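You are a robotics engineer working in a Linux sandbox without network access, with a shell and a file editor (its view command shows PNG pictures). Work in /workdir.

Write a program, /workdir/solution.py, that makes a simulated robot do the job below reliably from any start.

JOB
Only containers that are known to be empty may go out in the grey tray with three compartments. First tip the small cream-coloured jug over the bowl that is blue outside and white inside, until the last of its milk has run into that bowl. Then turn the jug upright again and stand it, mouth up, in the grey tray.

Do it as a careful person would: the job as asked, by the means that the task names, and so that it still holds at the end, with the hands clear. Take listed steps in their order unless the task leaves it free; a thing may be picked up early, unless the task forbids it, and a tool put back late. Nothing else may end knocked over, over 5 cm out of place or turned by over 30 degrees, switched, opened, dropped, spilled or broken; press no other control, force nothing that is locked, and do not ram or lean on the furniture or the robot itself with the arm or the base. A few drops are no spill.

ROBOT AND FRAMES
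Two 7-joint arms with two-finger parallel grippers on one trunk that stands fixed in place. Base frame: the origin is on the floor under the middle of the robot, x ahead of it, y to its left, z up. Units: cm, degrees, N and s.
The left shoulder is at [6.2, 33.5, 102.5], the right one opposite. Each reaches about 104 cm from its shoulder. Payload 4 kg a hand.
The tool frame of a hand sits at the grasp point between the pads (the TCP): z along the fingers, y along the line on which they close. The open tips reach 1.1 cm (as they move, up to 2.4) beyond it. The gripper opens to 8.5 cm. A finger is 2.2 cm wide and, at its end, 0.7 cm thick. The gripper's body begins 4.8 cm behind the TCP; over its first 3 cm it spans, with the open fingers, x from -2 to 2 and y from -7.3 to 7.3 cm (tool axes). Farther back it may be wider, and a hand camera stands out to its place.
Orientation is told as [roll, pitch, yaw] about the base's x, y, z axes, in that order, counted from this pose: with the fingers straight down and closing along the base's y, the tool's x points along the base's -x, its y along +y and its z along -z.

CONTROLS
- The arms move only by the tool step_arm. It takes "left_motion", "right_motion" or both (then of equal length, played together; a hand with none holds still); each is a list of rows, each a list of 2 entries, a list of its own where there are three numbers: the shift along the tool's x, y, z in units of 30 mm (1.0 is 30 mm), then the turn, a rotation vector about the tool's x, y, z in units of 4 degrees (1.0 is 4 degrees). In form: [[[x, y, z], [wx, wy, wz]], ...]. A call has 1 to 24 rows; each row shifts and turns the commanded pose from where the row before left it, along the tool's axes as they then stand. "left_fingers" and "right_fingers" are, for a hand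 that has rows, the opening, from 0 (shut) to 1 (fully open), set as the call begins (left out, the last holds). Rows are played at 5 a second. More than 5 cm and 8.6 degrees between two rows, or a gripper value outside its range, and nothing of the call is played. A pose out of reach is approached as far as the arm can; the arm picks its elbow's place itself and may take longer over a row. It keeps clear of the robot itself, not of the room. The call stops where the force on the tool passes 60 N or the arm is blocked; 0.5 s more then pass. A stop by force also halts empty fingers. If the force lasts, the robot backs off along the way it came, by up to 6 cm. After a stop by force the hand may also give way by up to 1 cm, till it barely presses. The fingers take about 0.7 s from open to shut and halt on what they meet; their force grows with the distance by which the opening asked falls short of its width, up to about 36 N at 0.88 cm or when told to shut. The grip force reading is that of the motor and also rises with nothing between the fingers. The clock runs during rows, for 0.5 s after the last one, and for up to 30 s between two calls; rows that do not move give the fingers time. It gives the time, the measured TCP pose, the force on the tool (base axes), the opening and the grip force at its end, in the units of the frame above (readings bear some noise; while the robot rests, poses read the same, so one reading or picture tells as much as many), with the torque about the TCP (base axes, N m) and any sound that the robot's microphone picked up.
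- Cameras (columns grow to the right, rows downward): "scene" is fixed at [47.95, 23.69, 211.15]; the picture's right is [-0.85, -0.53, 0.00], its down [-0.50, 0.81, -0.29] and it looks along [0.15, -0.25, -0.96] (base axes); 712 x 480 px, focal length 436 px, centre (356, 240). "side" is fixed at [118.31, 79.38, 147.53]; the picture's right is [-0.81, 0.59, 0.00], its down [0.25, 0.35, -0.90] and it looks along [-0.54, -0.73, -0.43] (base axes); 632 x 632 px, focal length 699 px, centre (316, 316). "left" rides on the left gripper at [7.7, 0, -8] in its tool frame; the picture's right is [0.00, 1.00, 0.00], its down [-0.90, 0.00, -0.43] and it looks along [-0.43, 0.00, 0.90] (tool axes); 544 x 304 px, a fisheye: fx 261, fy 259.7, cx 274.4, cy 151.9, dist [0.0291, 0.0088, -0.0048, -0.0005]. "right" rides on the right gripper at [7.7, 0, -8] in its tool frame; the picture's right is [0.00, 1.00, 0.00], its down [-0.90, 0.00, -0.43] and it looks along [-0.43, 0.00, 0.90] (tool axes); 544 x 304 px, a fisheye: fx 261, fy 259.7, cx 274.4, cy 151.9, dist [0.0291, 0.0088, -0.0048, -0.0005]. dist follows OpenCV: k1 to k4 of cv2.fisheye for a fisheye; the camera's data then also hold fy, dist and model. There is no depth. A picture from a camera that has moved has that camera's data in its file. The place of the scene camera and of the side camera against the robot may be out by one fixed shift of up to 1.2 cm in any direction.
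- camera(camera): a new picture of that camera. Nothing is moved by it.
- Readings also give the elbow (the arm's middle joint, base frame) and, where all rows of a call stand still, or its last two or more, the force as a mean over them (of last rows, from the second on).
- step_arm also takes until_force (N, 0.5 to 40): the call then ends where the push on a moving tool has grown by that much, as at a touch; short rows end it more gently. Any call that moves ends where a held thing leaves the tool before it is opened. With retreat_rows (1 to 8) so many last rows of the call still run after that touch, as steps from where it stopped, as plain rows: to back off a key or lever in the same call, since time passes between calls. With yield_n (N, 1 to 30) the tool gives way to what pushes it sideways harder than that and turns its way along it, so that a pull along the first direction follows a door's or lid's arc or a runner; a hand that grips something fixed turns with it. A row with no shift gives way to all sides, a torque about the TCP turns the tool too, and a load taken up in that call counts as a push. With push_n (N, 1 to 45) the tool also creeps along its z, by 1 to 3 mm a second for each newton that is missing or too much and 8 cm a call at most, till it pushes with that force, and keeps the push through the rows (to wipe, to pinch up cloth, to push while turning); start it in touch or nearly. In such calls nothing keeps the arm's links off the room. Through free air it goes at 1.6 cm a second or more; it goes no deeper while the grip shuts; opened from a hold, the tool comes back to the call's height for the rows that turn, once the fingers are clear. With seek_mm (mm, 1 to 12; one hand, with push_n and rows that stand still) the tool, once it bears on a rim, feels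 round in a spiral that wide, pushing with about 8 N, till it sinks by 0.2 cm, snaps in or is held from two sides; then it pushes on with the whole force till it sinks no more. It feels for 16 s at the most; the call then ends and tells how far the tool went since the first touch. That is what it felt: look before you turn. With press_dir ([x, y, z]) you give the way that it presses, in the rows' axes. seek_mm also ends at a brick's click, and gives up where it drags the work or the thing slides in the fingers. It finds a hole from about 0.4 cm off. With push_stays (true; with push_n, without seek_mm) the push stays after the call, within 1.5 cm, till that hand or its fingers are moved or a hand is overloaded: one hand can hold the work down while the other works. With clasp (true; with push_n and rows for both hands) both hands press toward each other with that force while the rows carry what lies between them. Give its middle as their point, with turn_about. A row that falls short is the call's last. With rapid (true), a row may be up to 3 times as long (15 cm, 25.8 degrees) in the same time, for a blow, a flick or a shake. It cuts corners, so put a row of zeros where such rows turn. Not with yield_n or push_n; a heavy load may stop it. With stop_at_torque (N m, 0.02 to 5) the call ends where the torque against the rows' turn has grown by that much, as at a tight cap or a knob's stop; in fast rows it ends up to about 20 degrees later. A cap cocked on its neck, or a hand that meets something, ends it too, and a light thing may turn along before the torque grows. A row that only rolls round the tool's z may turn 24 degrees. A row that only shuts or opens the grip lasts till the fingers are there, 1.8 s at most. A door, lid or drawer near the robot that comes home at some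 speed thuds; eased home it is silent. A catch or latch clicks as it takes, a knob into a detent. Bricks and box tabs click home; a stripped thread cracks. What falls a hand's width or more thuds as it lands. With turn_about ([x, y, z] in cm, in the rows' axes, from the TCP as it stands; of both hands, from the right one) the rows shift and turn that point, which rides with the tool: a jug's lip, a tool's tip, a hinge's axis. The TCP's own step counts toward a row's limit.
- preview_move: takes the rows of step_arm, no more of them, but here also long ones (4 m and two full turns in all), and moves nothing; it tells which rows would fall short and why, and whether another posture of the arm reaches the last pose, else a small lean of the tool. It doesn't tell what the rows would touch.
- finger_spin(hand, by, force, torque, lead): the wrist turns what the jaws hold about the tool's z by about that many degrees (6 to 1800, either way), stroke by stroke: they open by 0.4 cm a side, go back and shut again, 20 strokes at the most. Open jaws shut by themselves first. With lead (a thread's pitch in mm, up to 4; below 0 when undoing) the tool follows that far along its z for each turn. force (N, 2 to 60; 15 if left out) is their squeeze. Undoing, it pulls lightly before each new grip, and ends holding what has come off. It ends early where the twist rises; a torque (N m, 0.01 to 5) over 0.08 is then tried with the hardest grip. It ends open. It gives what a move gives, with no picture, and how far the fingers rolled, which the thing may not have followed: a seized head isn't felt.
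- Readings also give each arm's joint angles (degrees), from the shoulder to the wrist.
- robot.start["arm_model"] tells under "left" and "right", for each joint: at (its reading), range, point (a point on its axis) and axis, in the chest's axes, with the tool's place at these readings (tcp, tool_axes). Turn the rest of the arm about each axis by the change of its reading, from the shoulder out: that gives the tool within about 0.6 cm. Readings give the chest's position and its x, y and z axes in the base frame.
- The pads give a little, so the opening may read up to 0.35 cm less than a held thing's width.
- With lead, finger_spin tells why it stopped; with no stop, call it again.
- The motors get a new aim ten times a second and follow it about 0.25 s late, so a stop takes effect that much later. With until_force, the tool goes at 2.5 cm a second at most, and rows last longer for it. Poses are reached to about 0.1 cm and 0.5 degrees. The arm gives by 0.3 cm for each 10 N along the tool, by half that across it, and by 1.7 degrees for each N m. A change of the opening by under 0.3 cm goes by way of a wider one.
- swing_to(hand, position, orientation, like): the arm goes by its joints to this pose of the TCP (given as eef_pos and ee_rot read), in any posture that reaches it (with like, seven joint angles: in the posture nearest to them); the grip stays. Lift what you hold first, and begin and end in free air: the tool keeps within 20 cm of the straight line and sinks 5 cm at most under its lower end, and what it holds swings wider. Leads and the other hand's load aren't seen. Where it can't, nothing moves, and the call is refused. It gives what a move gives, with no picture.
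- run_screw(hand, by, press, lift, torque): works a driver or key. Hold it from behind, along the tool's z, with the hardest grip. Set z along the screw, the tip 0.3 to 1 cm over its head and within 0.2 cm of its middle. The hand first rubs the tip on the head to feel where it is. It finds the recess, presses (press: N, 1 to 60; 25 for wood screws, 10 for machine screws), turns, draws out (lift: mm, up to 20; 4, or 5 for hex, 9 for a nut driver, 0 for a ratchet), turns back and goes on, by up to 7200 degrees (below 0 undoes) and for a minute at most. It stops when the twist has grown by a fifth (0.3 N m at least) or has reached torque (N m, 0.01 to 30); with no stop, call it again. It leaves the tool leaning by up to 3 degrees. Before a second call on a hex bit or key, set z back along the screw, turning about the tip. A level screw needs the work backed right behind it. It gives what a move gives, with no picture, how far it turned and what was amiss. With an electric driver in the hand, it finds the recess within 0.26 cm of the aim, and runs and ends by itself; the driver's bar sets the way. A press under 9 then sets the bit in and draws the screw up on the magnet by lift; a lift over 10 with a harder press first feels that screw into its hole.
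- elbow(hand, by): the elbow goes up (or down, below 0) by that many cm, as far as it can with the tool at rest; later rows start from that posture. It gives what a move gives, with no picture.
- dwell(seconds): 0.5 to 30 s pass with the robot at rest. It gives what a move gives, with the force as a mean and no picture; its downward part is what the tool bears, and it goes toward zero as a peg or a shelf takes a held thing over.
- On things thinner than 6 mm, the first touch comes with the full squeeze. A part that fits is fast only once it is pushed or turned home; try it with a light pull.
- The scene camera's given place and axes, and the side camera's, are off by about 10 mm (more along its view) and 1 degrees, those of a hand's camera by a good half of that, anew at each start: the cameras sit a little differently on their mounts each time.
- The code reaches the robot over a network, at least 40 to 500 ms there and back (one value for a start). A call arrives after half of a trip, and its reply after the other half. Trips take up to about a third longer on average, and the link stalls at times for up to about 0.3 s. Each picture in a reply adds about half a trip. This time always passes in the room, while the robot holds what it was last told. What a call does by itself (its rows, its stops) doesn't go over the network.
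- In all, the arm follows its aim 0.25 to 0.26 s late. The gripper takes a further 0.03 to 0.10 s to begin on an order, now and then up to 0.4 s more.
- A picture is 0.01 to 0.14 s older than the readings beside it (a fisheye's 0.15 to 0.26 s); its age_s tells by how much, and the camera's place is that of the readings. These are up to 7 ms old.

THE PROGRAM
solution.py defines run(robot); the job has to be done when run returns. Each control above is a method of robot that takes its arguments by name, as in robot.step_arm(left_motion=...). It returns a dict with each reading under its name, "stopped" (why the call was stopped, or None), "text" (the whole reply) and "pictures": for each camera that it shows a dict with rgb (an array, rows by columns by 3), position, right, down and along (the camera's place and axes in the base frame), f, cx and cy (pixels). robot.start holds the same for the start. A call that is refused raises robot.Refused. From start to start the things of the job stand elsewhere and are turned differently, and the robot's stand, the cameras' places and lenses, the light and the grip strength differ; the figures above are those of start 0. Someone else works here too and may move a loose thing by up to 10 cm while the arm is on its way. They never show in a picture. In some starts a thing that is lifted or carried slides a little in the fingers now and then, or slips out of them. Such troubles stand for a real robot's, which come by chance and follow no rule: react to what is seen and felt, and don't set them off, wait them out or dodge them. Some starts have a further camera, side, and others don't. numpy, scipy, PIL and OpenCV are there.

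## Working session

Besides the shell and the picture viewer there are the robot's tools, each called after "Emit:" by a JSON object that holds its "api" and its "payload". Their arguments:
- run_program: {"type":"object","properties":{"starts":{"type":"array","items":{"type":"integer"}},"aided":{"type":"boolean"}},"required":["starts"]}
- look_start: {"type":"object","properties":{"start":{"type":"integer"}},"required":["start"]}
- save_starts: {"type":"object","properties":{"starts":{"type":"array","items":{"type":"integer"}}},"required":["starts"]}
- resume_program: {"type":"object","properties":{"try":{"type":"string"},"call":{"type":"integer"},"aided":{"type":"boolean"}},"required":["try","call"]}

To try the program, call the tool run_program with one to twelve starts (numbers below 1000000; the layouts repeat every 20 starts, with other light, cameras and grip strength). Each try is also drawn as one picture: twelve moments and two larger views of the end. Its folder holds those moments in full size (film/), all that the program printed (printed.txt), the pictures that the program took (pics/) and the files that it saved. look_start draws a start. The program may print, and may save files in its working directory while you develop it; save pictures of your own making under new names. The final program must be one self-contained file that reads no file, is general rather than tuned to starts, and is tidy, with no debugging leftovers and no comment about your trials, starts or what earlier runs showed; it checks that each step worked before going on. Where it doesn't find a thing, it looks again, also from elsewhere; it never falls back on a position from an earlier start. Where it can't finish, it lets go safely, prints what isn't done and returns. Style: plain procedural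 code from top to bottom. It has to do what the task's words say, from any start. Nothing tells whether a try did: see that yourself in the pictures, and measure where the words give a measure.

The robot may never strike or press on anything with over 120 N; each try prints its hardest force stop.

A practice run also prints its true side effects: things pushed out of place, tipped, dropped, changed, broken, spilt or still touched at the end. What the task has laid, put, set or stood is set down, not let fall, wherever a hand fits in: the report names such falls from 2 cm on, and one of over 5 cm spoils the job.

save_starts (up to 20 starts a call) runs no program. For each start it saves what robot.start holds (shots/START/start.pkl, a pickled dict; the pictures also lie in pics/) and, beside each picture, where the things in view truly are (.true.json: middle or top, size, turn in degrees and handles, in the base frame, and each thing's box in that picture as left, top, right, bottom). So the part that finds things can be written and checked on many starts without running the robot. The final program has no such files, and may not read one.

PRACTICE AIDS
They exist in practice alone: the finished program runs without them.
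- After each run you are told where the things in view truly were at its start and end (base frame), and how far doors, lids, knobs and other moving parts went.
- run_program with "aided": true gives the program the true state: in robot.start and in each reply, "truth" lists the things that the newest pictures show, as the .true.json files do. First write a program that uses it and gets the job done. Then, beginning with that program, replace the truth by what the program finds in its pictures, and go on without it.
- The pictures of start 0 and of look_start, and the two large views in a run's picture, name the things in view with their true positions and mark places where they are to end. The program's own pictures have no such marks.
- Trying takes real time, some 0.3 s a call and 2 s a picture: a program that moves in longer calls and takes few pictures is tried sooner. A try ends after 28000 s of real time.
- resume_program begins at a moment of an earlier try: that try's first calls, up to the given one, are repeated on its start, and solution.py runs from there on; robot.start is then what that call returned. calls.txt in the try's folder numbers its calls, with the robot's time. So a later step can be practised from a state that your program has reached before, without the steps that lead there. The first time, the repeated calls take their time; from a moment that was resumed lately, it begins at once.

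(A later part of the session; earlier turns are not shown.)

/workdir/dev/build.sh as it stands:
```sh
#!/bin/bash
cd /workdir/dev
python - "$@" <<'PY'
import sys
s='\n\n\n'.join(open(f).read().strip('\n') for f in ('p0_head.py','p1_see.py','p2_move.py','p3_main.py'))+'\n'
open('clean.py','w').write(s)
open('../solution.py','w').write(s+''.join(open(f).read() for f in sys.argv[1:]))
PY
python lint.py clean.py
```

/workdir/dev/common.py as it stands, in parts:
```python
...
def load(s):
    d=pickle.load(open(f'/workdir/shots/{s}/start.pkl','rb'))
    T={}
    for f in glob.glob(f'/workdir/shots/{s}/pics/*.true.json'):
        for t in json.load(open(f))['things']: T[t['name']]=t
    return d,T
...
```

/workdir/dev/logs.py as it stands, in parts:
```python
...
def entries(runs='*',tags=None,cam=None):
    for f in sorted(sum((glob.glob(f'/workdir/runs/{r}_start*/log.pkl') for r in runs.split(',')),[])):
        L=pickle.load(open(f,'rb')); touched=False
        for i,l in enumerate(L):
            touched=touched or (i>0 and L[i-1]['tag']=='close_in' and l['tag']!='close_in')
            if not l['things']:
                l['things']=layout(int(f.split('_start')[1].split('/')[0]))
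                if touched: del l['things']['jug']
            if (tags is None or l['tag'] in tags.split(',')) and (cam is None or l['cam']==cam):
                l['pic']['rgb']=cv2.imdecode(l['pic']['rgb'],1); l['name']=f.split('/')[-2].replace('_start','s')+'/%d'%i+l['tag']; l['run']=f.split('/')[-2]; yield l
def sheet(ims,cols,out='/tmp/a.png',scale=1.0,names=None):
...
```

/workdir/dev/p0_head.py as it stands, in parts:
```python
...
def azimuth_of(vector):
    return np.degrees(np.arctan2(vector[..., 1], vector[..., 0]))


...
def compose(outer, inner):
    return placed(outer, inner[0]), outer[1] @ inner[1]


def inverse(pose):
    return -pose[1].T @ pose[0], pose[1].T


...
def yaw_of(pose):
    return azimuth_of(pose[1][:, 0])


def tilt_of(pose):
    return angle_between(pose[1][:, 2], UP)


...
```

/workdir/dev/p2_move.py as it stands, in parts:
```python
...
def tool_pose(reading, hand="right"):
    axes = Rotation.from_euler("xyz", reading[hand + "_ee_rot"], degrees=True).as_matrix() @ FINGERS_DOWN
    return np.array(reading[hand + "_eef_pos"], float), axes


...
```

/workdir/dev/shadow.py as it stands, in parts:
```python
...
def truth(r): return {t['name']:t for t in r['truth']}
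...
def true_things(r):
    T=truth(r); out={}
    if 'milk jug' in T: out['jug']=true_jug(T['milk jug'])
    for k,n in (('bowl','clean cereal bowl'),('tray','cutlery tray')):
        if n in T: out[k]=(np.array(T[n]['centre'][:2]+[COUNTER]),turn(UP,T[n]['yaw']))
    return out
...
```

View /tmp/b.png

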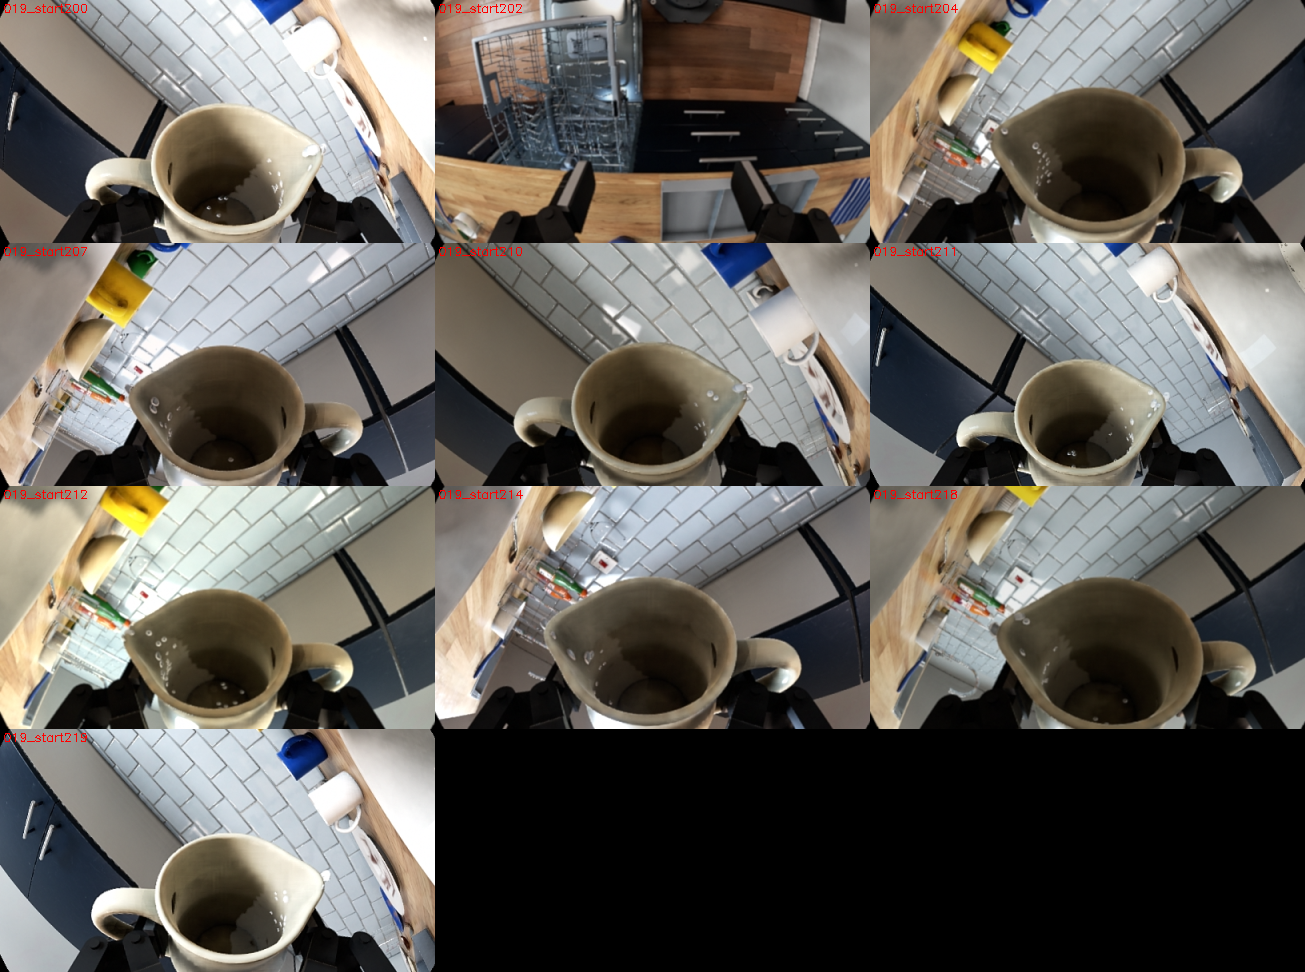

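View /tmp/a.png

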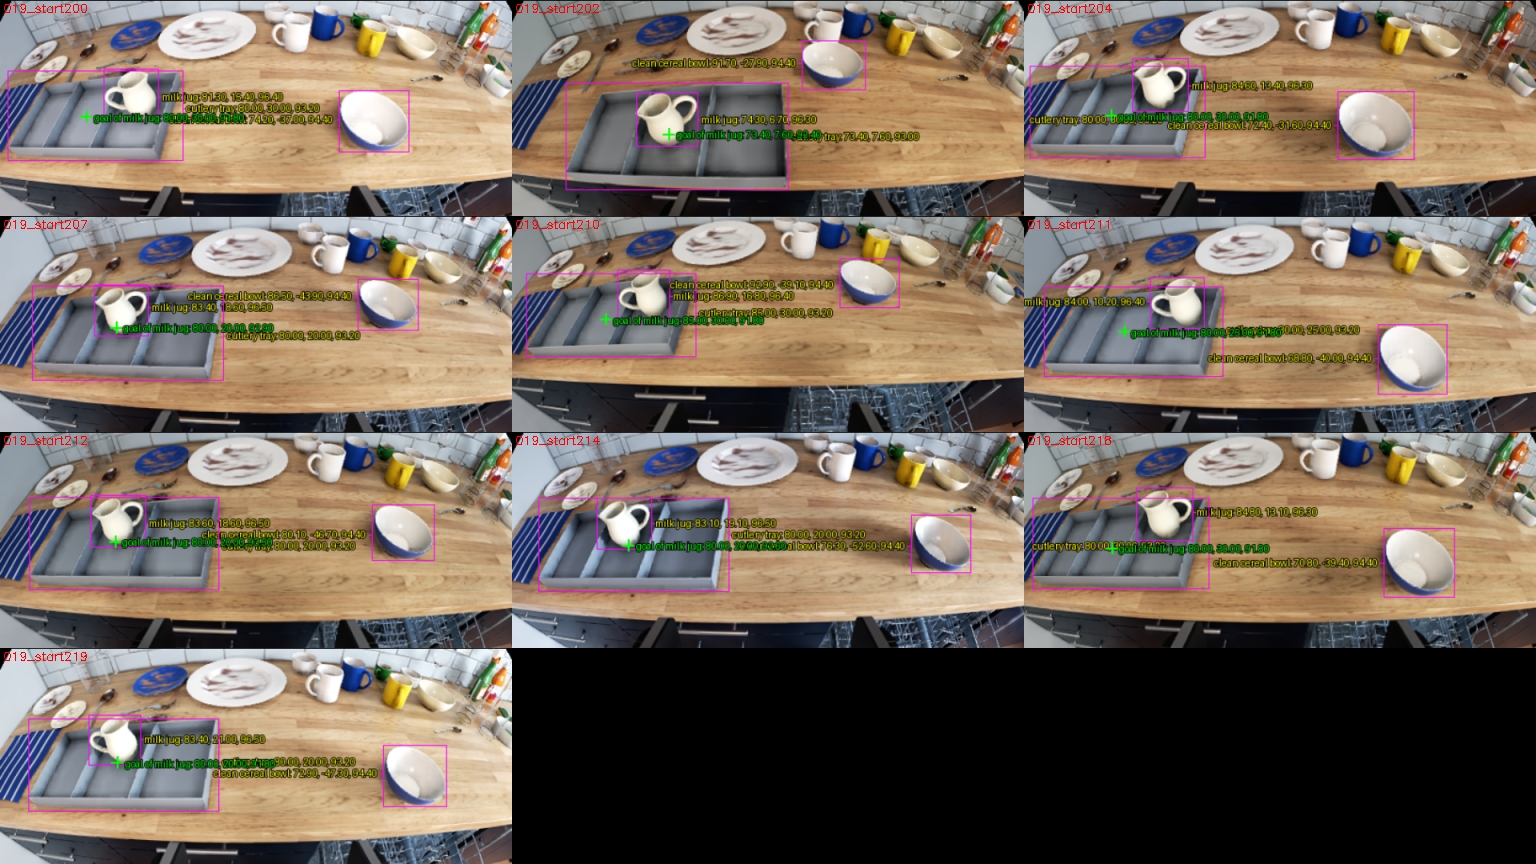

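Emit:
{"api": "run_program", "payload": {"starts": [301,303,305,306,308,309,313,315,316,317,7431,58218]}}

```text
start 301: the program ran to its end; ended at 127 s after 54 calls; force stops 0; side effects: none; picture: runs/020_start301/film.png
truly, at the start (base frame, cm): milk jug middle [84.9, -8.5, 96.0], turned -71.0 degrees; clean cereal bowl middle [78.7, -28.2, 94.4], turned -52.0 degrees; cutlery tray middle [80.0, 25.0, 93.2], turned -90.0 degrees
truly, at the end (base frame, cm): milk jug middle [82.9, 8.5, 96.3], turned -72.0 degrees; clean cereal bowl middle [78.7, -28.2, 94.4], turned -52.0 degrees; cutlery tray middle [80.0, 25.0, 93.2], turned -90.0 degrees
truly, parts that move: cutlery drawer slides from 0 (shut) to 420 (open) mm: 0 at the start, 0 to 0 on the way, 0 at the end; left rack release button slides from 0 (shut) to 3 (open) mm: -0 at the start, -0 to -0 on the way, -0 at the end; bowl drawer slides from 0 (shut) to 420 (open) mm: 0 at the start, 0 to 0 on the way, 0 at the end; left folding tine row turns from 0 (shut) to 68 (open) degrees: 0 at the start, 0 to 0 on the way, 0 at the end
Done: the milk is in the bowl and the jug stands in the tray.

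start 303: the program ran to its end; ended at 136 s after 55 calls; force stops 0; side effects: none; picture: runs/020_start303/film.png
truly, at the start (base frame, cm): milk jug middle [89.0, -13.0, 96.0], turned -94.0 degrees; clean cereal bowl middle [85.6, -35.5, 94.4], turned -63.0 degrees; cutlery tray middle [80.0, 20.0, 93.2], turned -90.0 degrees
truly, at the end (base frame, cm): milk jug middle [84.1, 19.1, 96.5], turned -81.0 degrees; clean cereal bowl middle [85.6, -35.5, 94.4], turned -63.0 degrees; cutlery tray middle [80.0, 20.0, 93.2], turned -90.0 degrees
truly, parts that move: cutlery drawer slides from 0 (shut) to 420 (open) mm: 0 at the start, 0 to 0 on the way, 0 at the end; bowl drawer slides from 0 (shut) to 420 (open) mm: 0 at the start, 0 to 0 on the way, 0 at the end; top kitchen unit drawer slides from 0 (shut) to 573 (open) mm: 0 at the start, 0 to 0 on the way, 0 at the end
Done: the milk is in the bowl and the jug stands in the tray.

start 305: the program ran to its end; ended at 141 s after 55 calls; force stops 0; side effects: none; picture: runs/020_start305/film.png
truly, at the start (base frame, cm): milk jug middle [78.2, -11.8, 96.0], turned -128.0 degrees; clean cereal bowl middle [76.1, -42.0, 94.4], turned -50.0 degrees; cutlery tray middle [81.1, 25.8, 93.0], turned 92.0 degrees
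truly, at the end (base frame, cm): milk jug middle [86.3, 8.9, 96.3], turned -78.0 degrees; clean cereal bowl middle [76.1, -42.0, 94.4], turned -50.0 degrees; cutlery tray middle [81.1, 25.8, 93.0], turned 92.0 degrees
truly, parts that move: cutlery drawer slides from 0 (shut) to 420 (open) mm: 0 at the start, 0 to 0 on the way, 0 at the end; left rack release button slides from 0 (shut) to 3 (open) mm: -0 at the start, -0 to -0 on the way, -0 at the end; left folding tine row turns from 0 (shut) to 68 (open) degrees: 0 at the start, 0 to 0 on the way, 0 at the end; bowl drawer slides from 0 (shut) to 420 (open) mm: 0 at the start, 0 to 0 on the way, 0 at the end
Done: the milk is in the bowl and the jug stands in the tray.

start 306: the program ran to its end; ended at 162 s after 56 calls; force stops 0; side effects: none; picture: runs/020_start306/film.png
truly, at the start (base frame, cm): milk jug middle [67.7, -7.9, 96.0], turned 96.0 degrees; clean cereal bowl middle [78.4, -35.9, 94.4], turned -55.0 degrees; cutlery tray middle [76.2, 28.5, 93.0], turned 88.0 degrees
truly, at the end (base frame, cm): milk jug middle [77.6, 14.8, 96.3], turned 105.0 degrees; clean cereal bowl middle [78.4, -35.9, 94.4], turned -55.0 degrees; cutlery tray middle [76.2, 28.5, 93.0], turned 88.0 degrees
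truly, parts that move: left rack release button slides from 0 (shut) to 3 (open) mm: -0 at the start, -0 to -0 on the way, -0 at the end; cutlery drawer slides from 0 (shut) to 420 (open) mm: 0 at the start, 0 to 0 on the way, 0 at the end; bowl drawer slides from 0 (shut) to 420 (open) mm: 0 at the start, 0 to 0 on the way, 0 at the end
Done: the milk is in the bowl and the jug stands in the tray.

start 308: the program ran to its end; ended at 145 s after 55 calls; force stops 0; side effects: none; picture: runs/020_start308/film.png
truly, at the start (base frame, cm): milk jug middle [88.5, -21.1, 96.0], turned -63.0 degrees; clean cereal bowl middle [83.6, -40.6, 94.4], turned -103.0 degrees; cutlery tray middle [80.0, 30.0, 93.2], turned -90.0 degrees
truly, at the end (base frame, cm): milk jug middle [84.7, 13.1, 96.3], turned -80.0 degrees; clean cereal bowl middle [83.6, -40.6, 94.4], turned -103.0 degrees; cutlery tray middle [80.0, 30.0, 93.2], turned -90.0 degrees
truly, parts that move: cutlery drawer slides from 0 (shut) to 420 (open) mm: 0 at the start, 0 to 0 on the way, 0 at the end; left rack release button slides from 0 (shut) to 3 (open) mm: -0 at the start, -0 to -0 on the way, -0 at the end; left folding tine row turns from 0 (shut) to 68 (open) degrees: 0 at the start, 0 to 0 on the way, 0 at the end; bowl drawer slides from 0 (shut) to 420 (open) mm: 0 at the start, 0 to 0 on the way, 0 at the end
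Done: the milk is in the bowl and the jug stands in the tray.

start 309: the program ran to its end; ended at 143 s after 56 calls; force stops 0; side effects: none; picture: runs/020_start309/film.png
truly, at the start (base frame, cm): milk jug middle [74.0, -11.5, 96.0], turned 87.0 degrees; clean cereal bowl middle [78.6, -39.1, 94.4], turned 84.0 degrees; cutlery tray middle [80.0, 25.0, 93.2], turned -90.0 degrees
truly, at the end (base frame, cm): milk jug middle [81.6, 11.4, 96.4], turned 111.0 degrees; clean cereal bowl middle [78.6, -39.1, 94.4], turned 84.0 degrees; cutlery tray middle [80.0, 25.0, 93.2], turned -90.0 degrees
truly, parts that move: left rack release button slides from 0 (shut) to 3 (open) mm: -0 at the start, -0 to -0 on the way, -0 at the end; cutlery drawer slides from 0 (shut) to 420 (open) mm: 0 at the start, 0 to 0 on the way, 0 at the end; left folding tine row turns from 0 (shut) to 68 (open) degrees: 0 at the start, 0 to 0 on the way, 0 at the end; bowl drawer slides from 0 (shut) to 420 (open) mm: 0 at the start, 0 to 0 on the way, 0 at the end
Done: the milk is in the bowl and the jug stands in the tray.

start 313: the program ran to its end; ended at 141 s after 55 calls; force stops 0; side effects: none; picture: runs/020_start313/film.png
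truly, at the start (base frame, cm): milk jug middle [86.8, -8.3, 96.0], turned -34.0 degrees; clean cereal bowl middle [79.8, -45.0, 94.4], turned -178.0 degrees; cutlery tray middle [85.0, 25.0, 93.2], turned -90.0 degrees
truly, at the end (base frame, cm): milk jug middle [87.7, 8.3, 96.3], turned -74.0 degrees; clean cereal bowl middle [79.8, -45.0, 94.4], turned -178.0 degrees; cutlery tray middle [85.0, 25.0, 93.2], turned -90.0 degrees
truly, parts that move: cutlery drawer slides from 0 (shut) to 420 (open) mm: 0 at the start, 0 to 0 on the way, 0 at the end; left rack release button slides from 0 (shut) to 3 (open) mm: -0 at the start, -0 to -0 on the way, -0 at the end; bowl drawer slides from 0 (shut) to 420 (open) mm: 0 at the start, 0 to 0 on the way, 0 at the end; left folding tine row turns from 0 (shut) to 68 (open) degrees: 0 at the start, 0 to 0 on the way, 0 at the end
Done: the milk is in the bowl and the jug stands in the tray.

start 315: the program ran to its end; ended at 146 s after 54 calls; force stops 0; side effects: none; picture: runs/020_start315/film.png
truly, at the start (base frame, cm): milk jug middle [73.7, -9.2, 96.0], turned -52.0 degrees; clean cereal bowl middle [86.9, -38.4, 94.4], turned 126.0 degrees; cutlery tray middle [85.0, 25.0, 93.2], turned -90.0 degrees
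truly, at the end (base frame, cm): milk jug middle [89.2, 7.0, 96.3], turned -77.0 degrees; clean cereal bowl middle [86.9, -38.4, 94.4], turned 126.0 degrees; cutlery tray middle [85.0, 25.0, 93.2], turned -90.0 degrees
truly, parts that move: left rack release button slides from 0 (shut) to 3 (open) mm: -0 at the start, -0 to -0 on the way, -0 at the end; cutlery drawer slides from 0 (shut) to 420 (open) mm: 0 at the start, 0 to 0 on the way, 0 at the end; bowl drawer slides from 0 (shut) to 420 (open) mm: 0 at the start, 0 to 0 on the way, 0 at the end
Done: the milk is in the bowl and the jug stands in the tray.

start 316: the program ran to its end; ended at 141 s after 55 calls; force stops 0; side effects: none; picture: runs/020_start316/film.png
truly, at the start (base frame, cm): milk jug middle [81.1, -8.2, 96.0], turned 147.0 degrees; clean cereal bowl middle [81.0, -37.5, 94.4], turned 122.0 degrees; cutlery tray middle [78.7, 33.4, 93.0], turned 96.0 degrees
truly, at the end (base frame, cm): milk jug middle [83.8, 19.3, 96.3], turned 112.0 degrees; clean cereal bowl middle [81.0, -37.5, 94.4], turned 122.0 degrees; cutlery tray middle [78.7, 33.4, 93.0], turned 96.0 degrees
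truly, parts that move: left rack release button slides from 0 (shut) to 3 (open) mm: -0 at the start, -0 to -0 on the way, -0 at the end; cutlery drawer slides from 0 (shut) to 420 (open) mm: 0 at the start, 0 to 0 on the way, 0 at the end; left folding tine row turns from 0 (shut) to 68 (open) degrees: 0 at the start, 0 to 0 on the way, 0 at the end; bowl drawer slides from 0 (shut) to 420 (open) mm: 0 at the start, 0 to 0 on the way, 0 at the end
Done: the milk is in the bowl and the jug stands in the tray.

start 317: the program ran to its end; ended at 152 s after 55 calls; force stops 0; side effects: none; picture: runs/020_start317/film.png
truly, at the start (base frame, cm): milk jug middle [69.5, -9.5, 96.0], turned -90.0 degrees; clean cereal bowl middle [70.1, -29.6, 94.4], turned 109.0 degrees; cutlery tray middle [80.0, 30.0, 93.2], turned -90.0 degrees
truly, at the end (base frame, cm): milk jug middle [83.5, 14.0, 96.4], turned -70.0 degrees; clean cereal bowl middle [70.1, -29.6, 94.4], turned 109.0 degrees; cutlery tray middle [80.0, 30.0, 93.2], turned -90.0 degrees
truly, parts that move: left rack release button slides from 0 (shut) to 3 (open) mm: -0 at the start, -0 to -0 on the way, -0 at the end; cutlery drawer slides from 0 (shut) to 420 (open) mm: 0 at the start, 0 to 0 on the way, 0 at the end; left folding tine row turns from 0 (shut) to 68 (open) degrees: 0 at the start, 0 to 0 on the way, 0 at the end; bowl drawer slides from 0 (shut) to 420 (open) mm: 0 at the start, 0 to 0 on the way, 0 at the end
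Done: the milk is in the bowl and the jug stands in the tray.

start 7431: the program ran to its end; ended at 199 s after 76 calls; force stops 0; side effects: none; picture: runs/020_start7431/film.png
truly, at the start (base frame, cm): milk jug middle [72.6, -11.0, 96.0], turned -155.0 degrees; clean cereal bowl middle [68.8, -40.0, 94.4], turned -89.0 degrees; cutlery tray middle [80.0, 25.0, 93.2], turned -90.0 degrees
truly, at the end (base frame, cm): milk jug middle [84.0, 10.1, 96.4], turned 105.0 degrees; clean cereal bowl middle [68.8, -40.0, 94.4], turned -89.0 degrees; cutlery tray middle [80.0, 25.0, 93.2], turned -90.0 degrees
truly, parts that move: cutlery drawer slides from 0 (shut) to 420 (open) mm: 0 at the start, 0 to 0 on the way, 0 at the end; left rack release button slides from 0 (shut) to 3 (open) mm: -0 at the start, -0 to -0 on the way, -0 at the end; left folding tine row turns from 0 (shut) to 68 (open) degrees: 0 at the start, 0 to 0 on the way, 0 at the end; bowl drawer slides from 0 (shut) to 420 (open) mm: 0 at the start, 0 to 0 on the way, 0 at the end
Done: the milk is in the bowl and the jug stands in the tray.

start 58218: the program ran to its end; ended at 238 s after 88 calls; force stops 0; side effects: milk jug broken; milk jug was dropped, not set down; picture: runs/020_start58218/film.png
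truly, at the start (base frame, cm): milk jug middle [78.0, -20.3, 96.0], turned -11.0 degrees; clean cereal bowl middle [70.8, -39.4, 94.4], turned 106.0 degrees; cutlery tray middle [80.0, 30.0, 93.2], turned -90.0 degrees
truly, at the end (base frame, cm): milk jug middle [838.4, -4648.6, -5997.4], turned -69.0 degrees; clean cereal bowl middle [70.8, -39.4, 94.4], turned 106.0 degrees; cutlery tray middle [79.9, 29.4, 93.2], turned -90.0 degrees
truly, parts that move: left rack release button slides from 0 (shut) to 3 (open) mm: -0 at the start, -0 to -0 on the way, -0 at the end; left folding tine row turns from 0 (shut) to 68 (open) degrees: 0 at the start, 0 to 0 on the way, 0 at the end; cutlery drawer slides from 0 (shut) to 420 (open) mm: 0 at the start, 0 to 0 on the way, 0 at the end; bowl drawer slides from 0 (shut) to 420 (open) mm: 0 at the start, 0 to 0 on the way, 0 at the end
Cannot find the jug.
Not done: the jug is emptied, but it was not seen standing in the tray.
```

```bash
cd /workdir/dev; cat > t_fin.py <<'E'
import sys,glob,cv2,numpy as np,json
from logs import sheet
P=[];E=[];N=[]
for d in sorted(sum((glob.glob(f'/workdir/runs/{r}_start*') for r in sys.argv[1].split(',')),[])):
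    js=sorted(glob.glob(d+'/pics/*right.json'))[1:]
    j=max(js,key=lambda j:abs(json.load(open(j))['right'][2])+json.load(open(j))['down'][2])
    P.append(cv2.imread(j.replace('.json','.png'))[...,::-1]); N.append(d.split('/')[-1])
    E.append(cv2.imread(d+'/film.png')[600:,640:,::-1][20:290])
sheet(P,4,names=N,scale=0.65,out='/tmp/b.png'); sheet(E,3,names=N,scale=0.72,out='/tmp/a.png')
E
python t_fin.py 019_start202,020 2>/dev/null; sed -i "s#{r}_start\*#{r}*#" t_fin.py; python t_fin.py 019_start202,020
```

```text
(no output)
```

View /workdir/runs/020_start58218/film.png

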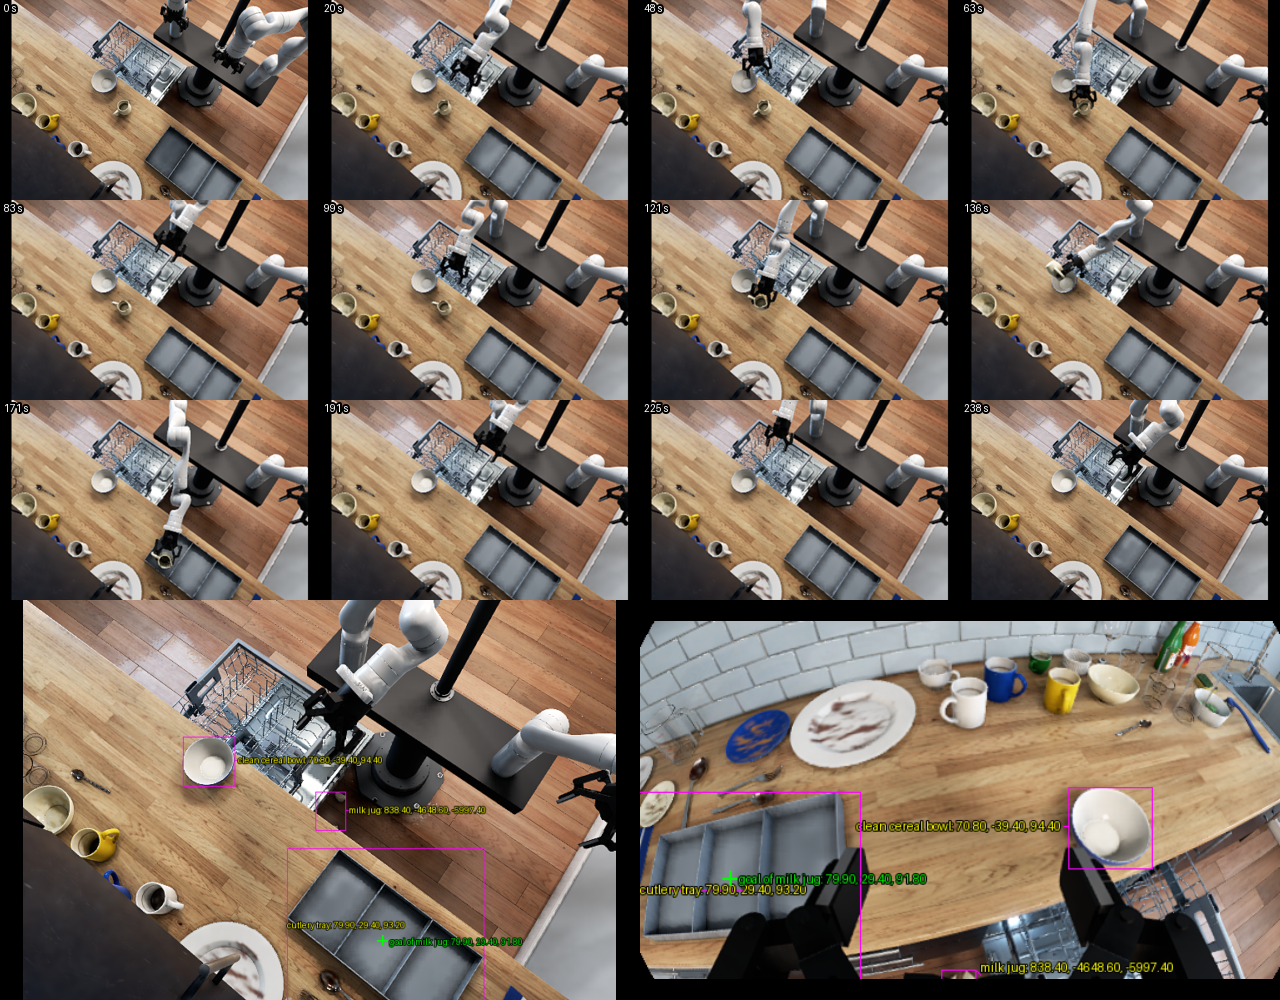

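```bash
cd /workdir/runs/020_start58218; cat calls.txt | tr '\n' ';'; echo; ls pics | grep png | tr '\n' ' '; cat printed.txt; cd /workdir/dev; cp /tmp/a.png /tmp/end020.png; cp /tmp/b.png /tmp/pour020.png; python - <<'E'
import glob,cv2
from logs import sheet
fs=sorted(glob.glob('/workdir/runs/020_start58218/pics/*.png'))[-16:-4]
sheet([cv2.imread(f)[...,::-1] for f in fs],3,names=[f.split('/')[-1] for f in fs],scale=0.9,out='/tmp/c.png')
E
```

```text
1 4.4 s step_arm;2 14.6 s swing_to;3 15.7 s dwell;4 15.8 s camera;5 20.3 s swing_to;6 21.4 s dwell;7 21.5 s camera;8 29.3 s swing_to;9 30.4 s dwell;10 30.6 s camera;11 39.5 s dwell;12 39.6 s camera;13 48.4 s swing_to;14 49.5 s dwell;15 49.6 s camera;16 52.5 s dwell;17 52.7 s camera;18 56.8 s step_arm;19 57.9 s dwell;20 58.0 s camera;21 63.4 s step_arm;22 64.5 s dwell;23 64.6 s camera;24 66.4 s step_arm;25 70.0 s step_arm;26 71.6 s step_arm;27 74.1 s step_arm;28 75.5 s step_arm;29 83.2 s swing_to;30 84.3 s dwell;31 84.4 s camera;32 92.6 s dwell;33 92.7 s camera;34 99.2 s swing_to;35 100.3 s dwell;36 100.4 s camera;37 103.6 s dwell;38 103.8 s camera;39 107.8 s step_arm;40 108.9 s dwell;41 109.0 s camera;42 114.2 s step_arm;43 115.4 s dwell;44 115.5 s camera;45 117.3 s step_arm;46 119.5 s step_arm;47 120.6 s dwell;48 120.7 s camera;49 124.3 s step_arm;50 126.5 s step_arm;51 127.6 s dwell;52 127.7 s camera;53 134.1 s step_arm;54 135.5 s step_arm;55 146.2 s dwell;56 147.3 s dwell;57 147.4 s camera;58 152.4 s step_arm;59 159.8 s step_arm;60 160.8 s step_arm;61 163.0 s step_arm;62 164.1 s dwell;63 164.2 s camera;64 166.0 s dwell;65 166.1 s camera;66 170.9 s step_arm;67 175.8 s step_arm;68 177.2 s step_arm;69 178.3 s dwell;70 178.4 s camera;71 180.3 s step_arm;72 182.8 s step_arm;73 184.2 s step_arm;74 190.6 s swing_to;75 191.7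 s dwell;76 191.9 s camera;77 200.8 s swing_to;78 201.9 s dwell;79 202.1 s camera;80 212.7 s swing_to;81 213.8 s dwell;82 213.9 s camera;83 224.8 s swing_to;84 226.0 s dwell;85 226.1 s camera;86 236.7 s swing_to;87 237.8 s dwell;88 237.9 s camera;
000_left.png 000_right.png 000_scene.png 000_side.png 005_right.png 009_right.png 013_right.png 016_left.png 020_left.png 022_right.png 026_right.png 030_right.png 041_right.png 044_left.png 048_left.png 050_right.png 054_right.png 058_right.png 063_right.png 068_right.png 075_right.png 082_right.png 084_left.png 090_right.png 098_right.png 102_right.png 106_right.png 110_right.png 114_right.png Cannot find the jug.
Not done: the jug is emptied, but it was not seen standing in the tray.
```

View /tmp/c.png

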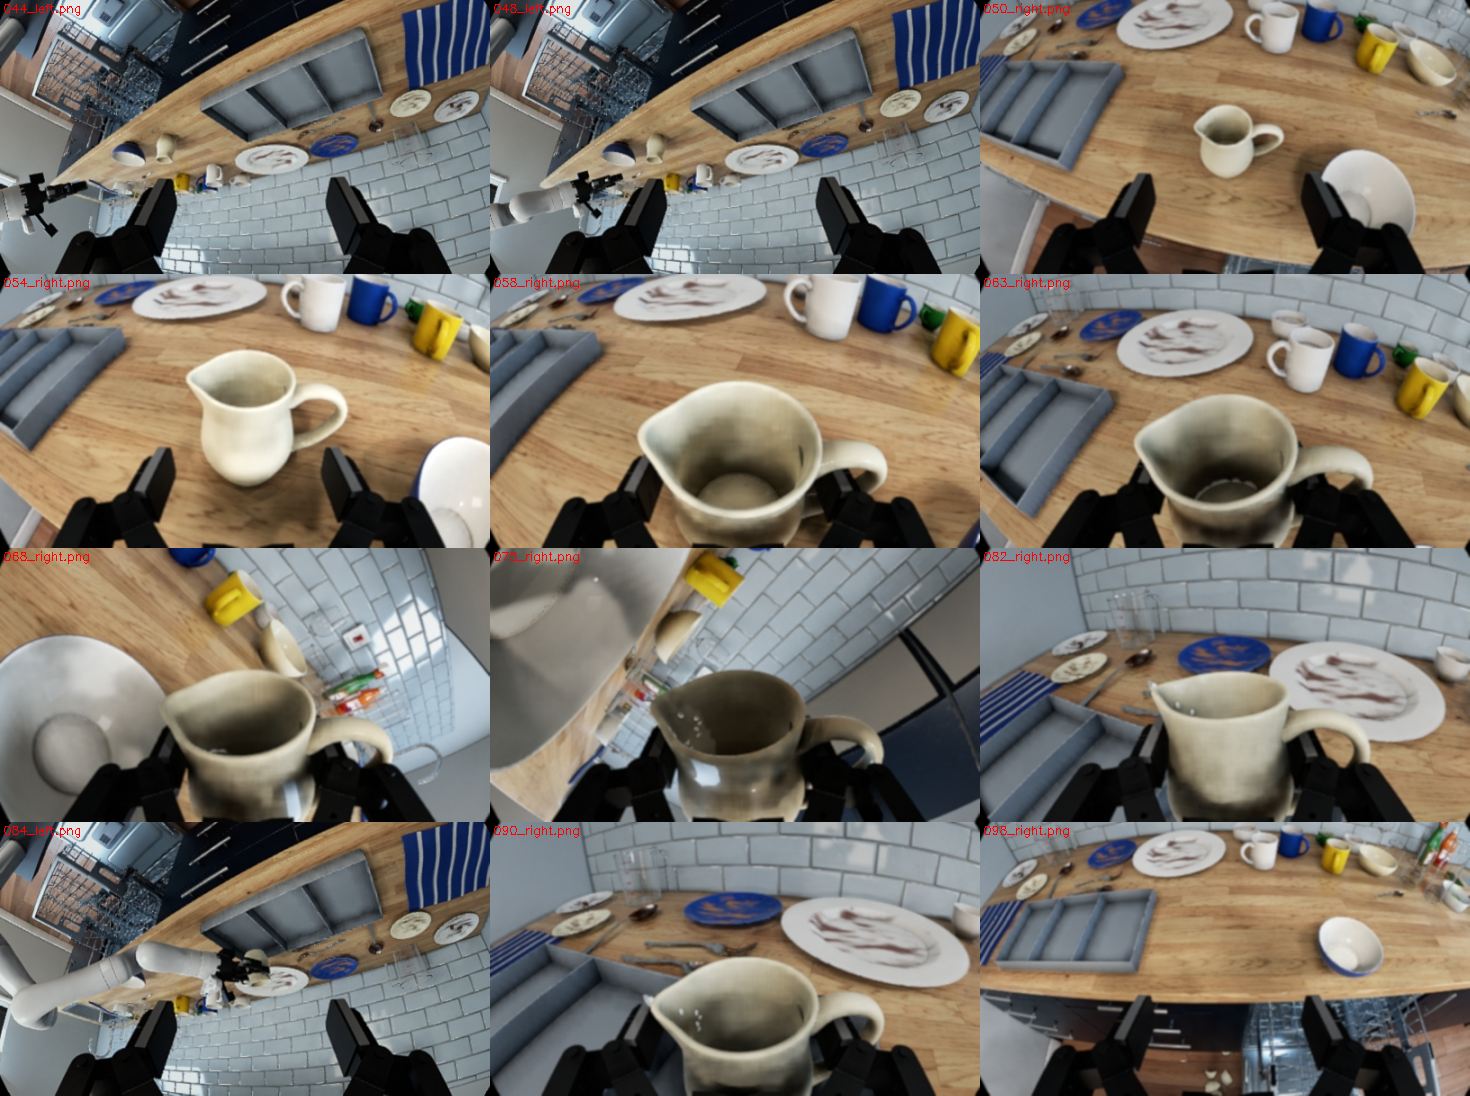

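```bash
cd /workdir/dev; cat > probe.py <<'E'

def run(robot):
    out=[]
    r=robot.dwell(seconds=0.5)
    for cam in ('right','side'):
        p=robot.camera(camera=cam); out.append(p['pictures'][cam]['rgb'])
        if cam=='right': T=true_things(p); t=truth(p).get('milk jug')
    tool=tool_pose(r); print(t)
    j=T['jug']; h=compose(inverse(j),tool)
    print('tool',np.round(tool[0],2),'dip',round(tilt_of(tool)-90),'az',round(azimuth_of(tool[1][:,2])),'w',r['right_gripper_width'],'F',r['right_contact_force'])
    print('jug',np.round(j[0],2),'tilt',round(tilt_of(j)),'up',np.round(j[1][:,2],2),'yaw',round(yaw_of(j)),'tcp in jug',np.round(h[0],2),'z in jug',np.round(h[1][:,2],2))
E
bash build.sh shadow.py probe.py
```

```text
undefined: [] unused: []
long lines: [] lines 999
```

Emit:
{"api": "resume_program", "payload": {"try": "020_start58218", "call": 65, "aided": true}}

```text
start 58218: the program ran to its end; ended at 169 s after 3 calls; force stops 0; side effects: milk jug is still touched; picture: runs/021_start58218/film.png
truly, at the start (base frame, cm): milk jug middle [78.0, -20.3, 96.0], turned -11.0 degrees; clean cereal bowl middle [70.8, -39.4, 94.4], turned 106.0 degrees; cutlery tray middle [80.0, 30.0, 93.2], turned -90.0 degrees
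truly, at the end (base frame, cm): milk jug middle [85.1, 13.2, 101.8], turned -81.0 degrees; clean cereal bowl middle [70.8, -39.4, 94.4], turned 106.0 degrees; cutlery tray middle [80.0, 30.0, 93.2], turned -90.0 degrees; used spoon middle [97.5, 31.0, 91.9], turned -93.0 degrees; used fork middle [103.5, 30.0, 92.1], turned -86.0 degrees; cutlery drawer middle [90.1, 10.3, 75.1], slid to 0.0 (shut 0.0, open 42.0); used pizza plate middle [115.0, 3.0, 92.2], turned -90.0 degrees; used side plate middle [119.0, 30.0, 92.0], turned -90.0 degrees; serving spoon middle [103.5, 49.0, 92.1], turned -2.0 degrees
truly, parts that move: left rack release button slides from 0 (shut) to 3 (open) mm: -0 at the start, -0 to -0 on the way, -0 at the end; left folding tine row turns from 0 (shut) to 68 (open) degrees: 0 at the start, 0 to 0 on the way, 0 at the end; cutlery drawer slides from 0 (shut) to 420 (open) mm: 0 at the start, 0 to 0 on the way, 0 at the end
{'name': 'milk jug', 'centre': [85.1, 13.2, 101.8], 'size': [11.5, 7.5, 10.0], 'yaw': -81.0, 'tilt': 12, 'foot_top_z': [96.0, 107.7], 'handles': [[86.1, 8.1, 103.3]]}
tool [ 84.74  14.93 103.79] dip 6 az 22 w 6.58 F [0.7, -0.1, -1.9]
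jug [83.81 14.86 96.84] tilt 12 up [0.2  0.06 0.98] yaw -81 tcp in jug [ 0.3  -0.51  6.98] z in jug [-0.23  0.97  0.11]
```

Emit:
{"api": "resume_program", "payload": {"try": "020_start58218", "call": 67, "aided": true}}

```text
start 58218: the program ran to its end; ended at 178 s after 3 calls; force stops 0; side effects: milk jug is still touched; picture: runs/022_start58218/film.png
truly, at the start (base frame, cm): milk jug middle [78.0, -20.3, 96.0], turned -11.0 degrees; clean cereal bowl middle [70.8, -39.4, 94.4], turned 106.0 degrees; cutlery tray middle [80.0, 30.0, 93.2], turned -90.0 degrees
truly, at the end (base frame, cm): milk jug middle [85.5, 13.6, 96.8], turned -81.0 degrees; clean cereal bowl middle [70.8, -39.4, 94.4], turned 106.0 degrees; cutlery tray middle [80.0, 30.0, 93.2], turned -90.0 degrees; used spoon middle [97.5, 31.0, 91.9], turned -93.0 degrees; used fork middle [103.5, 30.0, 92.1], turned -86.0 degrees; cutlery drawer middle [90.1, 10.3, 75.1], slid to 0.0 (shut 0.0, open 42.0); used pizza plate middle [115.0, 3.0, 92.2], turned -90.0 degrees; used side plate middle [119.0, 30.0, 92.0], turned -90.0 degrees; serving spoon middle [103.5, 49.0, 92.1], turned -2.0 degrees; bowl drawer middle [90.0, 10.3, 55.9], slid to 0.0 (shut 0.0, open 42.0)
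truly, parts that move: cutlery drawer slides from 0 (shut) to 420 (open) mm: 0 at the start, 0 to 0 on the way, 0 at the end; bowl drawer slides from 0 (shut) to 420 (open) mm: 0 at the start, 0 to 0 on the way, 0 at the end
{'name': 'milk jug', 'centre': [85.5, 13.6, 96.8], 'size': [11.5, 7.5, 10.0], 'yaw': -81.0, 'tilt': 11, 'foot_top_z': [91.0, 102.7], 'handles': [[86.6, 8.4, 98.4]]}
tool [85.14 15.25 98.78] dip 5 az 22 w 6.58 F [0.9, 1.0, -0.4]
jug [84.3  15.22 91.81] tilt 11 up [0.18 0.07 0.98] yaw -81 tcp in jug [ 0.4  -0.48  6.99] z in jug [-0.22  0.97  0.1 ]
```

Emit:
{"api": "resume_program", "payload": {"try": "020_start58218", "call": 70, "aided": true}}

```text
start 58218: the program ran to its end; ended at 181 s after 3 calls; force stops 0; side effects: milk jug is still touched; picture: runs/023_start58218/film.png
truly, at the start (base frame, cm): milk jug middle [78.0, -20.3, 96.0], turned -11.0 degrees; clean cereal bowl middle [70.8, -39.4, 94.4], turned 106.0 degrees; cutlery tray middle [80.0, 30.0, 93.2], turned -90.0 degrees
truly, at the end (base frame, cm): milk jug middle [85.1, 12.9, 96.5], turned -65.0 degrees; clean cereal bowl middle [70.8, -39.4, 94.4], turned 106.0 degrees; cutlery tray middle [80.0, 30.0, 93.2], turned -90.0 degrees; used spoon middle [97.5, 31.0, 91.9], turned -93.0 degrees; used fork middle [103.5, 30.0, 92.1], turned -86.0 degrees; cutlery drawer middle [90.1, 10.3, 75.1], slid to 0.0 (shut 0.0, open 42.0); used pizza plate middle [115.0, 3.0, 92.2], turned -90.0 degrees; used side plate middle [119.0, 30.0, 92.0], turned -90.0 degrees; serving spoon middle [103.5, 49.0, 92.1], turned -2.0 degrees; bowl drawer middle [90.0, 10.3, 55.9], slid to 0.0 (shut 0.0, open 42.0)
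truly, parts that move: cutlery drawer slides from 0 (shut) to 420 (open) mm: 0 at the start, 0 to 0 on the way, 0 at the end; bowl drawer slides from 0 (shut) to 420 (open) mm: 0 at the start, 0 to 0 on the way, 0 at the end
{'name': 'milk jug', 'centre': [85.1, 12.9, 96.5], 'size': [11.5, 7.5, 10.0], 'yaw': -65.0, 'tilt': 1, 'foot_top_z': [91.3, 101.6], 'handles': [[87.4, 8.1, 98.0]]}
tool [85.18 15.26 98.73] dip 5 az 22 w 8.53 F [0.6, -1.3, -0.8]
jug [84.24 14.61 91.47] tilt 1 up [0.   0.02 1.  ] yaw -65 tcp in jug [-0.07  1.05  7.28] z in jug [ 0.06  1.   -0.08]
```

Emit:
{"api": "resume_program", "payload": {"try": "020_start58218", "call": 71, "aided": true}}

```text
start 58218: the program ran to its end; ended at 184 s after 3 calls; force stops 0; side effects: milk jug is still touched; picture: runs/024_start58218/film.png
truly, at the start (base frame, cm): milk jug middle [78.0, -20.3, 96.0], turned -11.0 degrees; clean cereal bowl middle [70.8, -39.4, 94.4], turned 106.0 degrees; cutlery tray middle [80.0, 30.0, 93.2], turned -90.0 degrees
truly, at the end (base frame, cm): milk jug middle [85.5, 12.8, 96.3], turned -61.0 degrees; clean cereal bowl middle [70.8, -39.4, 94.4], turned 106.0 degrees; cutlery tray middle [80.0, 30.0, 93.2], turned -90.0 degrees; used spoon middle [97.5, 31.0, 91.9], turned -93.0 degrees; used fork middle [103.5, 30.0, 92.1], turned -86.0 degrees; cutlery drawer middle [90.1, 10.3, 75.1], slid to 0.0 (shut 0.0, open 42.0); used pizza plate middle [115.0, 3.0, 92.2], turned -90.0 degrees; used side plate middle [119.0, 30.0, 92.0], turned -90.0 degrees; serving spoon middle [103.5, 49.0, 92.1], turned -2.0 degrees; bowl drawer middle [90.0, 10.3, 55.9], slid to 0.0 (shut 0.0, open 42.0)
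truly, parts that move: cutlery drawer slides from 0 (shut) to 420 (open) mm: 0 at the start, 0 to 0 on the way, 0 at the end; bowl drawer slides from 0 (shut) to 420 (open) mm: 0 at the start, 0 to 0 on the way, 0 at the end
{'name': 'milk jug', 'centre': [85.5, 12.8, 96.3], 'size': [11.5, 7.5, 10.0], 'yaw': -61.0, 'tilt': 0, 'foot_top_z': [91.3, 101.4], 'handles': [[88.1, 8.1, 97.7]]}
tool [85.35 15.36 97.66] dip 22 az 22 w 8.53 F [-1.4, -1.4, 0.0]
jug [84.53 14.55 91.3 ] tilt 0 up [0. 0. 1.] yaw -61 tcp in jug [-0.31  1.11  6.36] z in jug [ 0.12  0.92 -0.37]
```

Emit:
{"api": "resume_program", "payload": {"try": "020_start58218", "call": 72, "aided": true}}

```text
start 58218: the program ran to its end; ended at 186 s after 3 calls; force stops 0; side effects: none; picture: runs/025_start58218/film.png
truly, at the start (base frame, cm): milk jug middle [78.0, -20.3, 96.0], turned -11.0 degrees; clean cereal bowl middle [70.8, -39.4, 94.4], turned 106.0 degrees; cutlery tray middle [80.0, 30.0, 93.2], turned -90.0 degrees
truly, at the end (base frame, cm): milk jug middle [85.5, 12.8, 96.3], turned -61.0 degrees; clean cereal bowl middle [70.8, -39.4, 94.4], turned 106.0 degrees; cutlery tray middle [80.0, 30.0, 93.2], turned -90.0 degrees; used spoon middle [97.5, 31.0, 91.9], turned -93.0 degrees; cutlery drawer middle [90.1, 10.3, 75.1], slid to 0.0 (shut 0.0, open 42.0); used fork middle [103.5, 30.0, 92.1], turned -86.0 degrees; used pizza plate middle [115.0, 3.0, 92.2], turned -90.0 degrees; used side plate middle [119.0, 30.0, 92.0], turned -90.0 degrees
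truly, parts that move: cutlery drawer slides from 0 (shut) to 420 (open) mm: 0 at the start, 0 to 0 on the way, 0 at the end; bowl drawer slides from 0 (shut) to 420 (open) mm: 0 at the start, 0 to 0 on the way, 0 at the end
{'name': 'milk jug', 'centre': [85.5, 12.8, 96.3], 'size': [11.5, 7.5, 10.0], 'yaw': -61.0, 'tilt': 0, 'foot_top_z': [91.3, 101.4], 'handles': [[88.1, 8.1, 97.7]]}
tool [ 79.33  12.95 100.26] dip 22 az 22 w 8.53 F [-0.4, -1.0, -1.1]
jug [84.53 14.55 91.3 ] tilt 0 up [0. 0. 1.] yaw -61 tcp in jug [-1.12 -5.32  8.96] z in jug [ 0.12  0.92 -0.37]
```

```bash
cd /workdir/dev; cat > probe.py <<'E'

def run(robot):
    r=robot.dwell(seconds=0.5)
    p=robot.camera(camera='side'); robot.camera(camera='left'); t=truth(p).get('milk jug')
    tool=tool_pose(r); print(t)
    print('tool',np.round(tool[0],2),'dip',round(tilt_of(tool)-90),'az',round(azimuth_of(tool[1][:,2])),'q',r['right_joint angles'],'elbow',r['right_elbow'])
    print(robot.start['text'][:300])
E
bash build.sh shadow.py probe.py; python - <<'E'
import pickle
s=pickle.load(open('/workdir/shots/18/start.pkl','rb'))
print(s['arm_model']['right'])
E
```

```text
undefined: [] unused: []
long lines: [] lines 999
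{'at': [89.49, -12.53, 49.32, 79.22, 9.9, 108.62, 142.31], 'range': [[-175.0, 175.0], [-126.0, 126.0], [-175.0, 175.0], [2.0, 145.0], [-175.0, 175.0], [-117.0, 117.0], [-175.0, 175.0]], 'point': [[6.0, -33.0, -12.84], [6.54, -33.0, 0.0], [7.13, -37.58, 20.54], [6.68, -41.66, 41.18], [21.91, -29.14, 47.99], [29.84, -23.01, 51.39], [29.84, -22.95, 34.65]], 'axis': [[0.0, 0.0, 1.0], [-1.0, 0.0088, 0.0], [0.0019, 0.217, -0.9762], [-0.6452, 0.7461, 0.1646], [-0.7501, -0.5778, -0.3216], [-0.6107, 0.7918, 0.0018], [-0.0007, -0.0029, 1.0]], 'slides': [False, False, False, False, False, False, False], 'tcp': [29.86, -22.91, 20.44], 'tool_axes': [[-1.0, 0.0009, -0.0007], [0.0009, 1.0, 0.0029], [0.0007, 0.0029, -1.0]]}
```

Emit:
{"api": "resume_program", "payload": {"try": "020_start58218", "call": 73, "aided": true}}

```text
start 58218: the program ran to its end; ended at 188 s after 3 calls; force stops 0; side effects: none; picture: runs/026_start58218/film.png
truly, at the start (base frame, cm): milk jug middle [78.0, -20.3, 96.0], turned -11.0 degrees; clean cereal bowl middle [70.8, -39.4, 94.4], turned 106.0 degrees; cutlery tray middle [80.0, 30.0, 93.2], turned -90.0 degrees
truly, at the end (base frame, cm): milk jug middle [85.5, 12.8, 96.3], turned -61.0 degrees; clean cereal bowl middle [70.8, -39.4, 94.4], turned 106.0 degrees; cutlery tray middle [80.0, 30.0, 93.2], turned -90.0 degrees; used spoon middle [97.5, 31.0, 91.9], turned -93.0 degrees; used fork middle [103.5, 30.0, 92.1], turned -86.0 degrees; cutlery drawer middle [90.1, 10.3, 75.1], slid to 0.0 (shut 0.0, open 42.0); used pizza plate middle [115.0, 3.0, 92.2], turned -90.0 degrees
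truly, parts that move: cutlery drawer slides from 0 (shut) to 420 (open) mm: 0 at the start, 0 to 0 on the way, 0 at the end; bowl drawer slides from 0 (shut) to 420 (open) mm: 0 at the start, 0 to 0 on the way, 0 at the end
{'name': 'milk jug', 'centre': [85.5, 12.8, 96.3], 'size': [11.5, 7.5, 10.0], 'yaw': -61.0, 'tilt': 0, 'foot_top_z': [91.3, 101.4], 'handles': [[88.1, 8.1, 97.7]]}
tool [ 76.69  11.9  111.23] dip 22 az 22 q [37.4, 39.5, -0.3, 73.4, -88.8, -14.3, 83.0] elbow [27.83, -17.4, 134.92]
time_s: 186.2
left_eef_pos: [41.84, 42.03, 131.11]
left_ee_rot: [0.0, -34.9, -35.0]
left_contact_force: [0.9, -0.2, -0.3]
left_wrist_torque: [0.0, 0.02, -0.02]
left_gripper_width: 8.51
left_grip_force: 0.1
left_joint angles: [106.4, -50.3, 30.6, 69.1, 52.4, 113.1, 175.3]
left_elbow: [15.6, 63.68, 12
```

Emit:
{"api": "resume_program", "payload": {"try": "020_start58218", "call": 74, "aided": true}}

```text
start 58218: the program ran to its end; ended at 196 s after 3 calls; force stops 0; side effects: none; picture: runs/027_start58218/film.png
truly, at the start (base frame, cm): milk jug middle [78.0, -20.3, 96.0], turned -11.0 degrees; clean cereal bowl middle [70.8, -39.4, 94.4], turned 106.0 degrees; cutlery tray middle [80.0, 30.0, 93.2], turned -90.0 degrees
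truly, at the end (base frame, cm): milk jug middle [85.5, 12.8, 96.3], turned -61.0 degrees; clean cereal bowl middle [70.8, -39.4, 94.4], turned 106.0 degrees; cutlery tray middle [80.0, 30.0, 93.2], turned -90.0 degrees
truly, parts that move: cutlery drawer slides from 0 (shut) to 420 (open) mm: 0 at the start, 0 to 0 on the way, 0 at the end; bowl drawer slides from 0 (shut) to 420 (open) mm: 0 at the start, 0 to 0 on the way, 0 at the end
{'name': 'milk jug', 'centre': [85.5, 12.8, 96.3], 'size': [11.5, 7.5, 10.0], 'yaw': -61.0, 'tilt': 0, 'foot_top_z': [91.3, 101.4], 'handles': [[88.1, 8.1, 97.7]]}
tool [ 47.   -14.07 120.96] dip 30 az 0 q [-21.3, -18.2, -52.6, 112.2, 34.0, 31.8, -58.2] elbow [-6.81, -28.8, 142.49]
time_s: 194.1
left_eef_pos: [41.84, 42.02, 131.11]
left_ee_rot: [0.0, -35.0, -35.0]
left_contact_force: [0.9, -0.3, -0.3]
left_wrist_torque: [0.01, 0.03, -0.02]
left_gripper_width: 8.51
left_grip_force: 0.1
left_joint angles: [106.3, -50.3, 30.6, 69.1, 52.4, 113.0, 175.3]
left_elbow: [15.5, 63.68, 1
```

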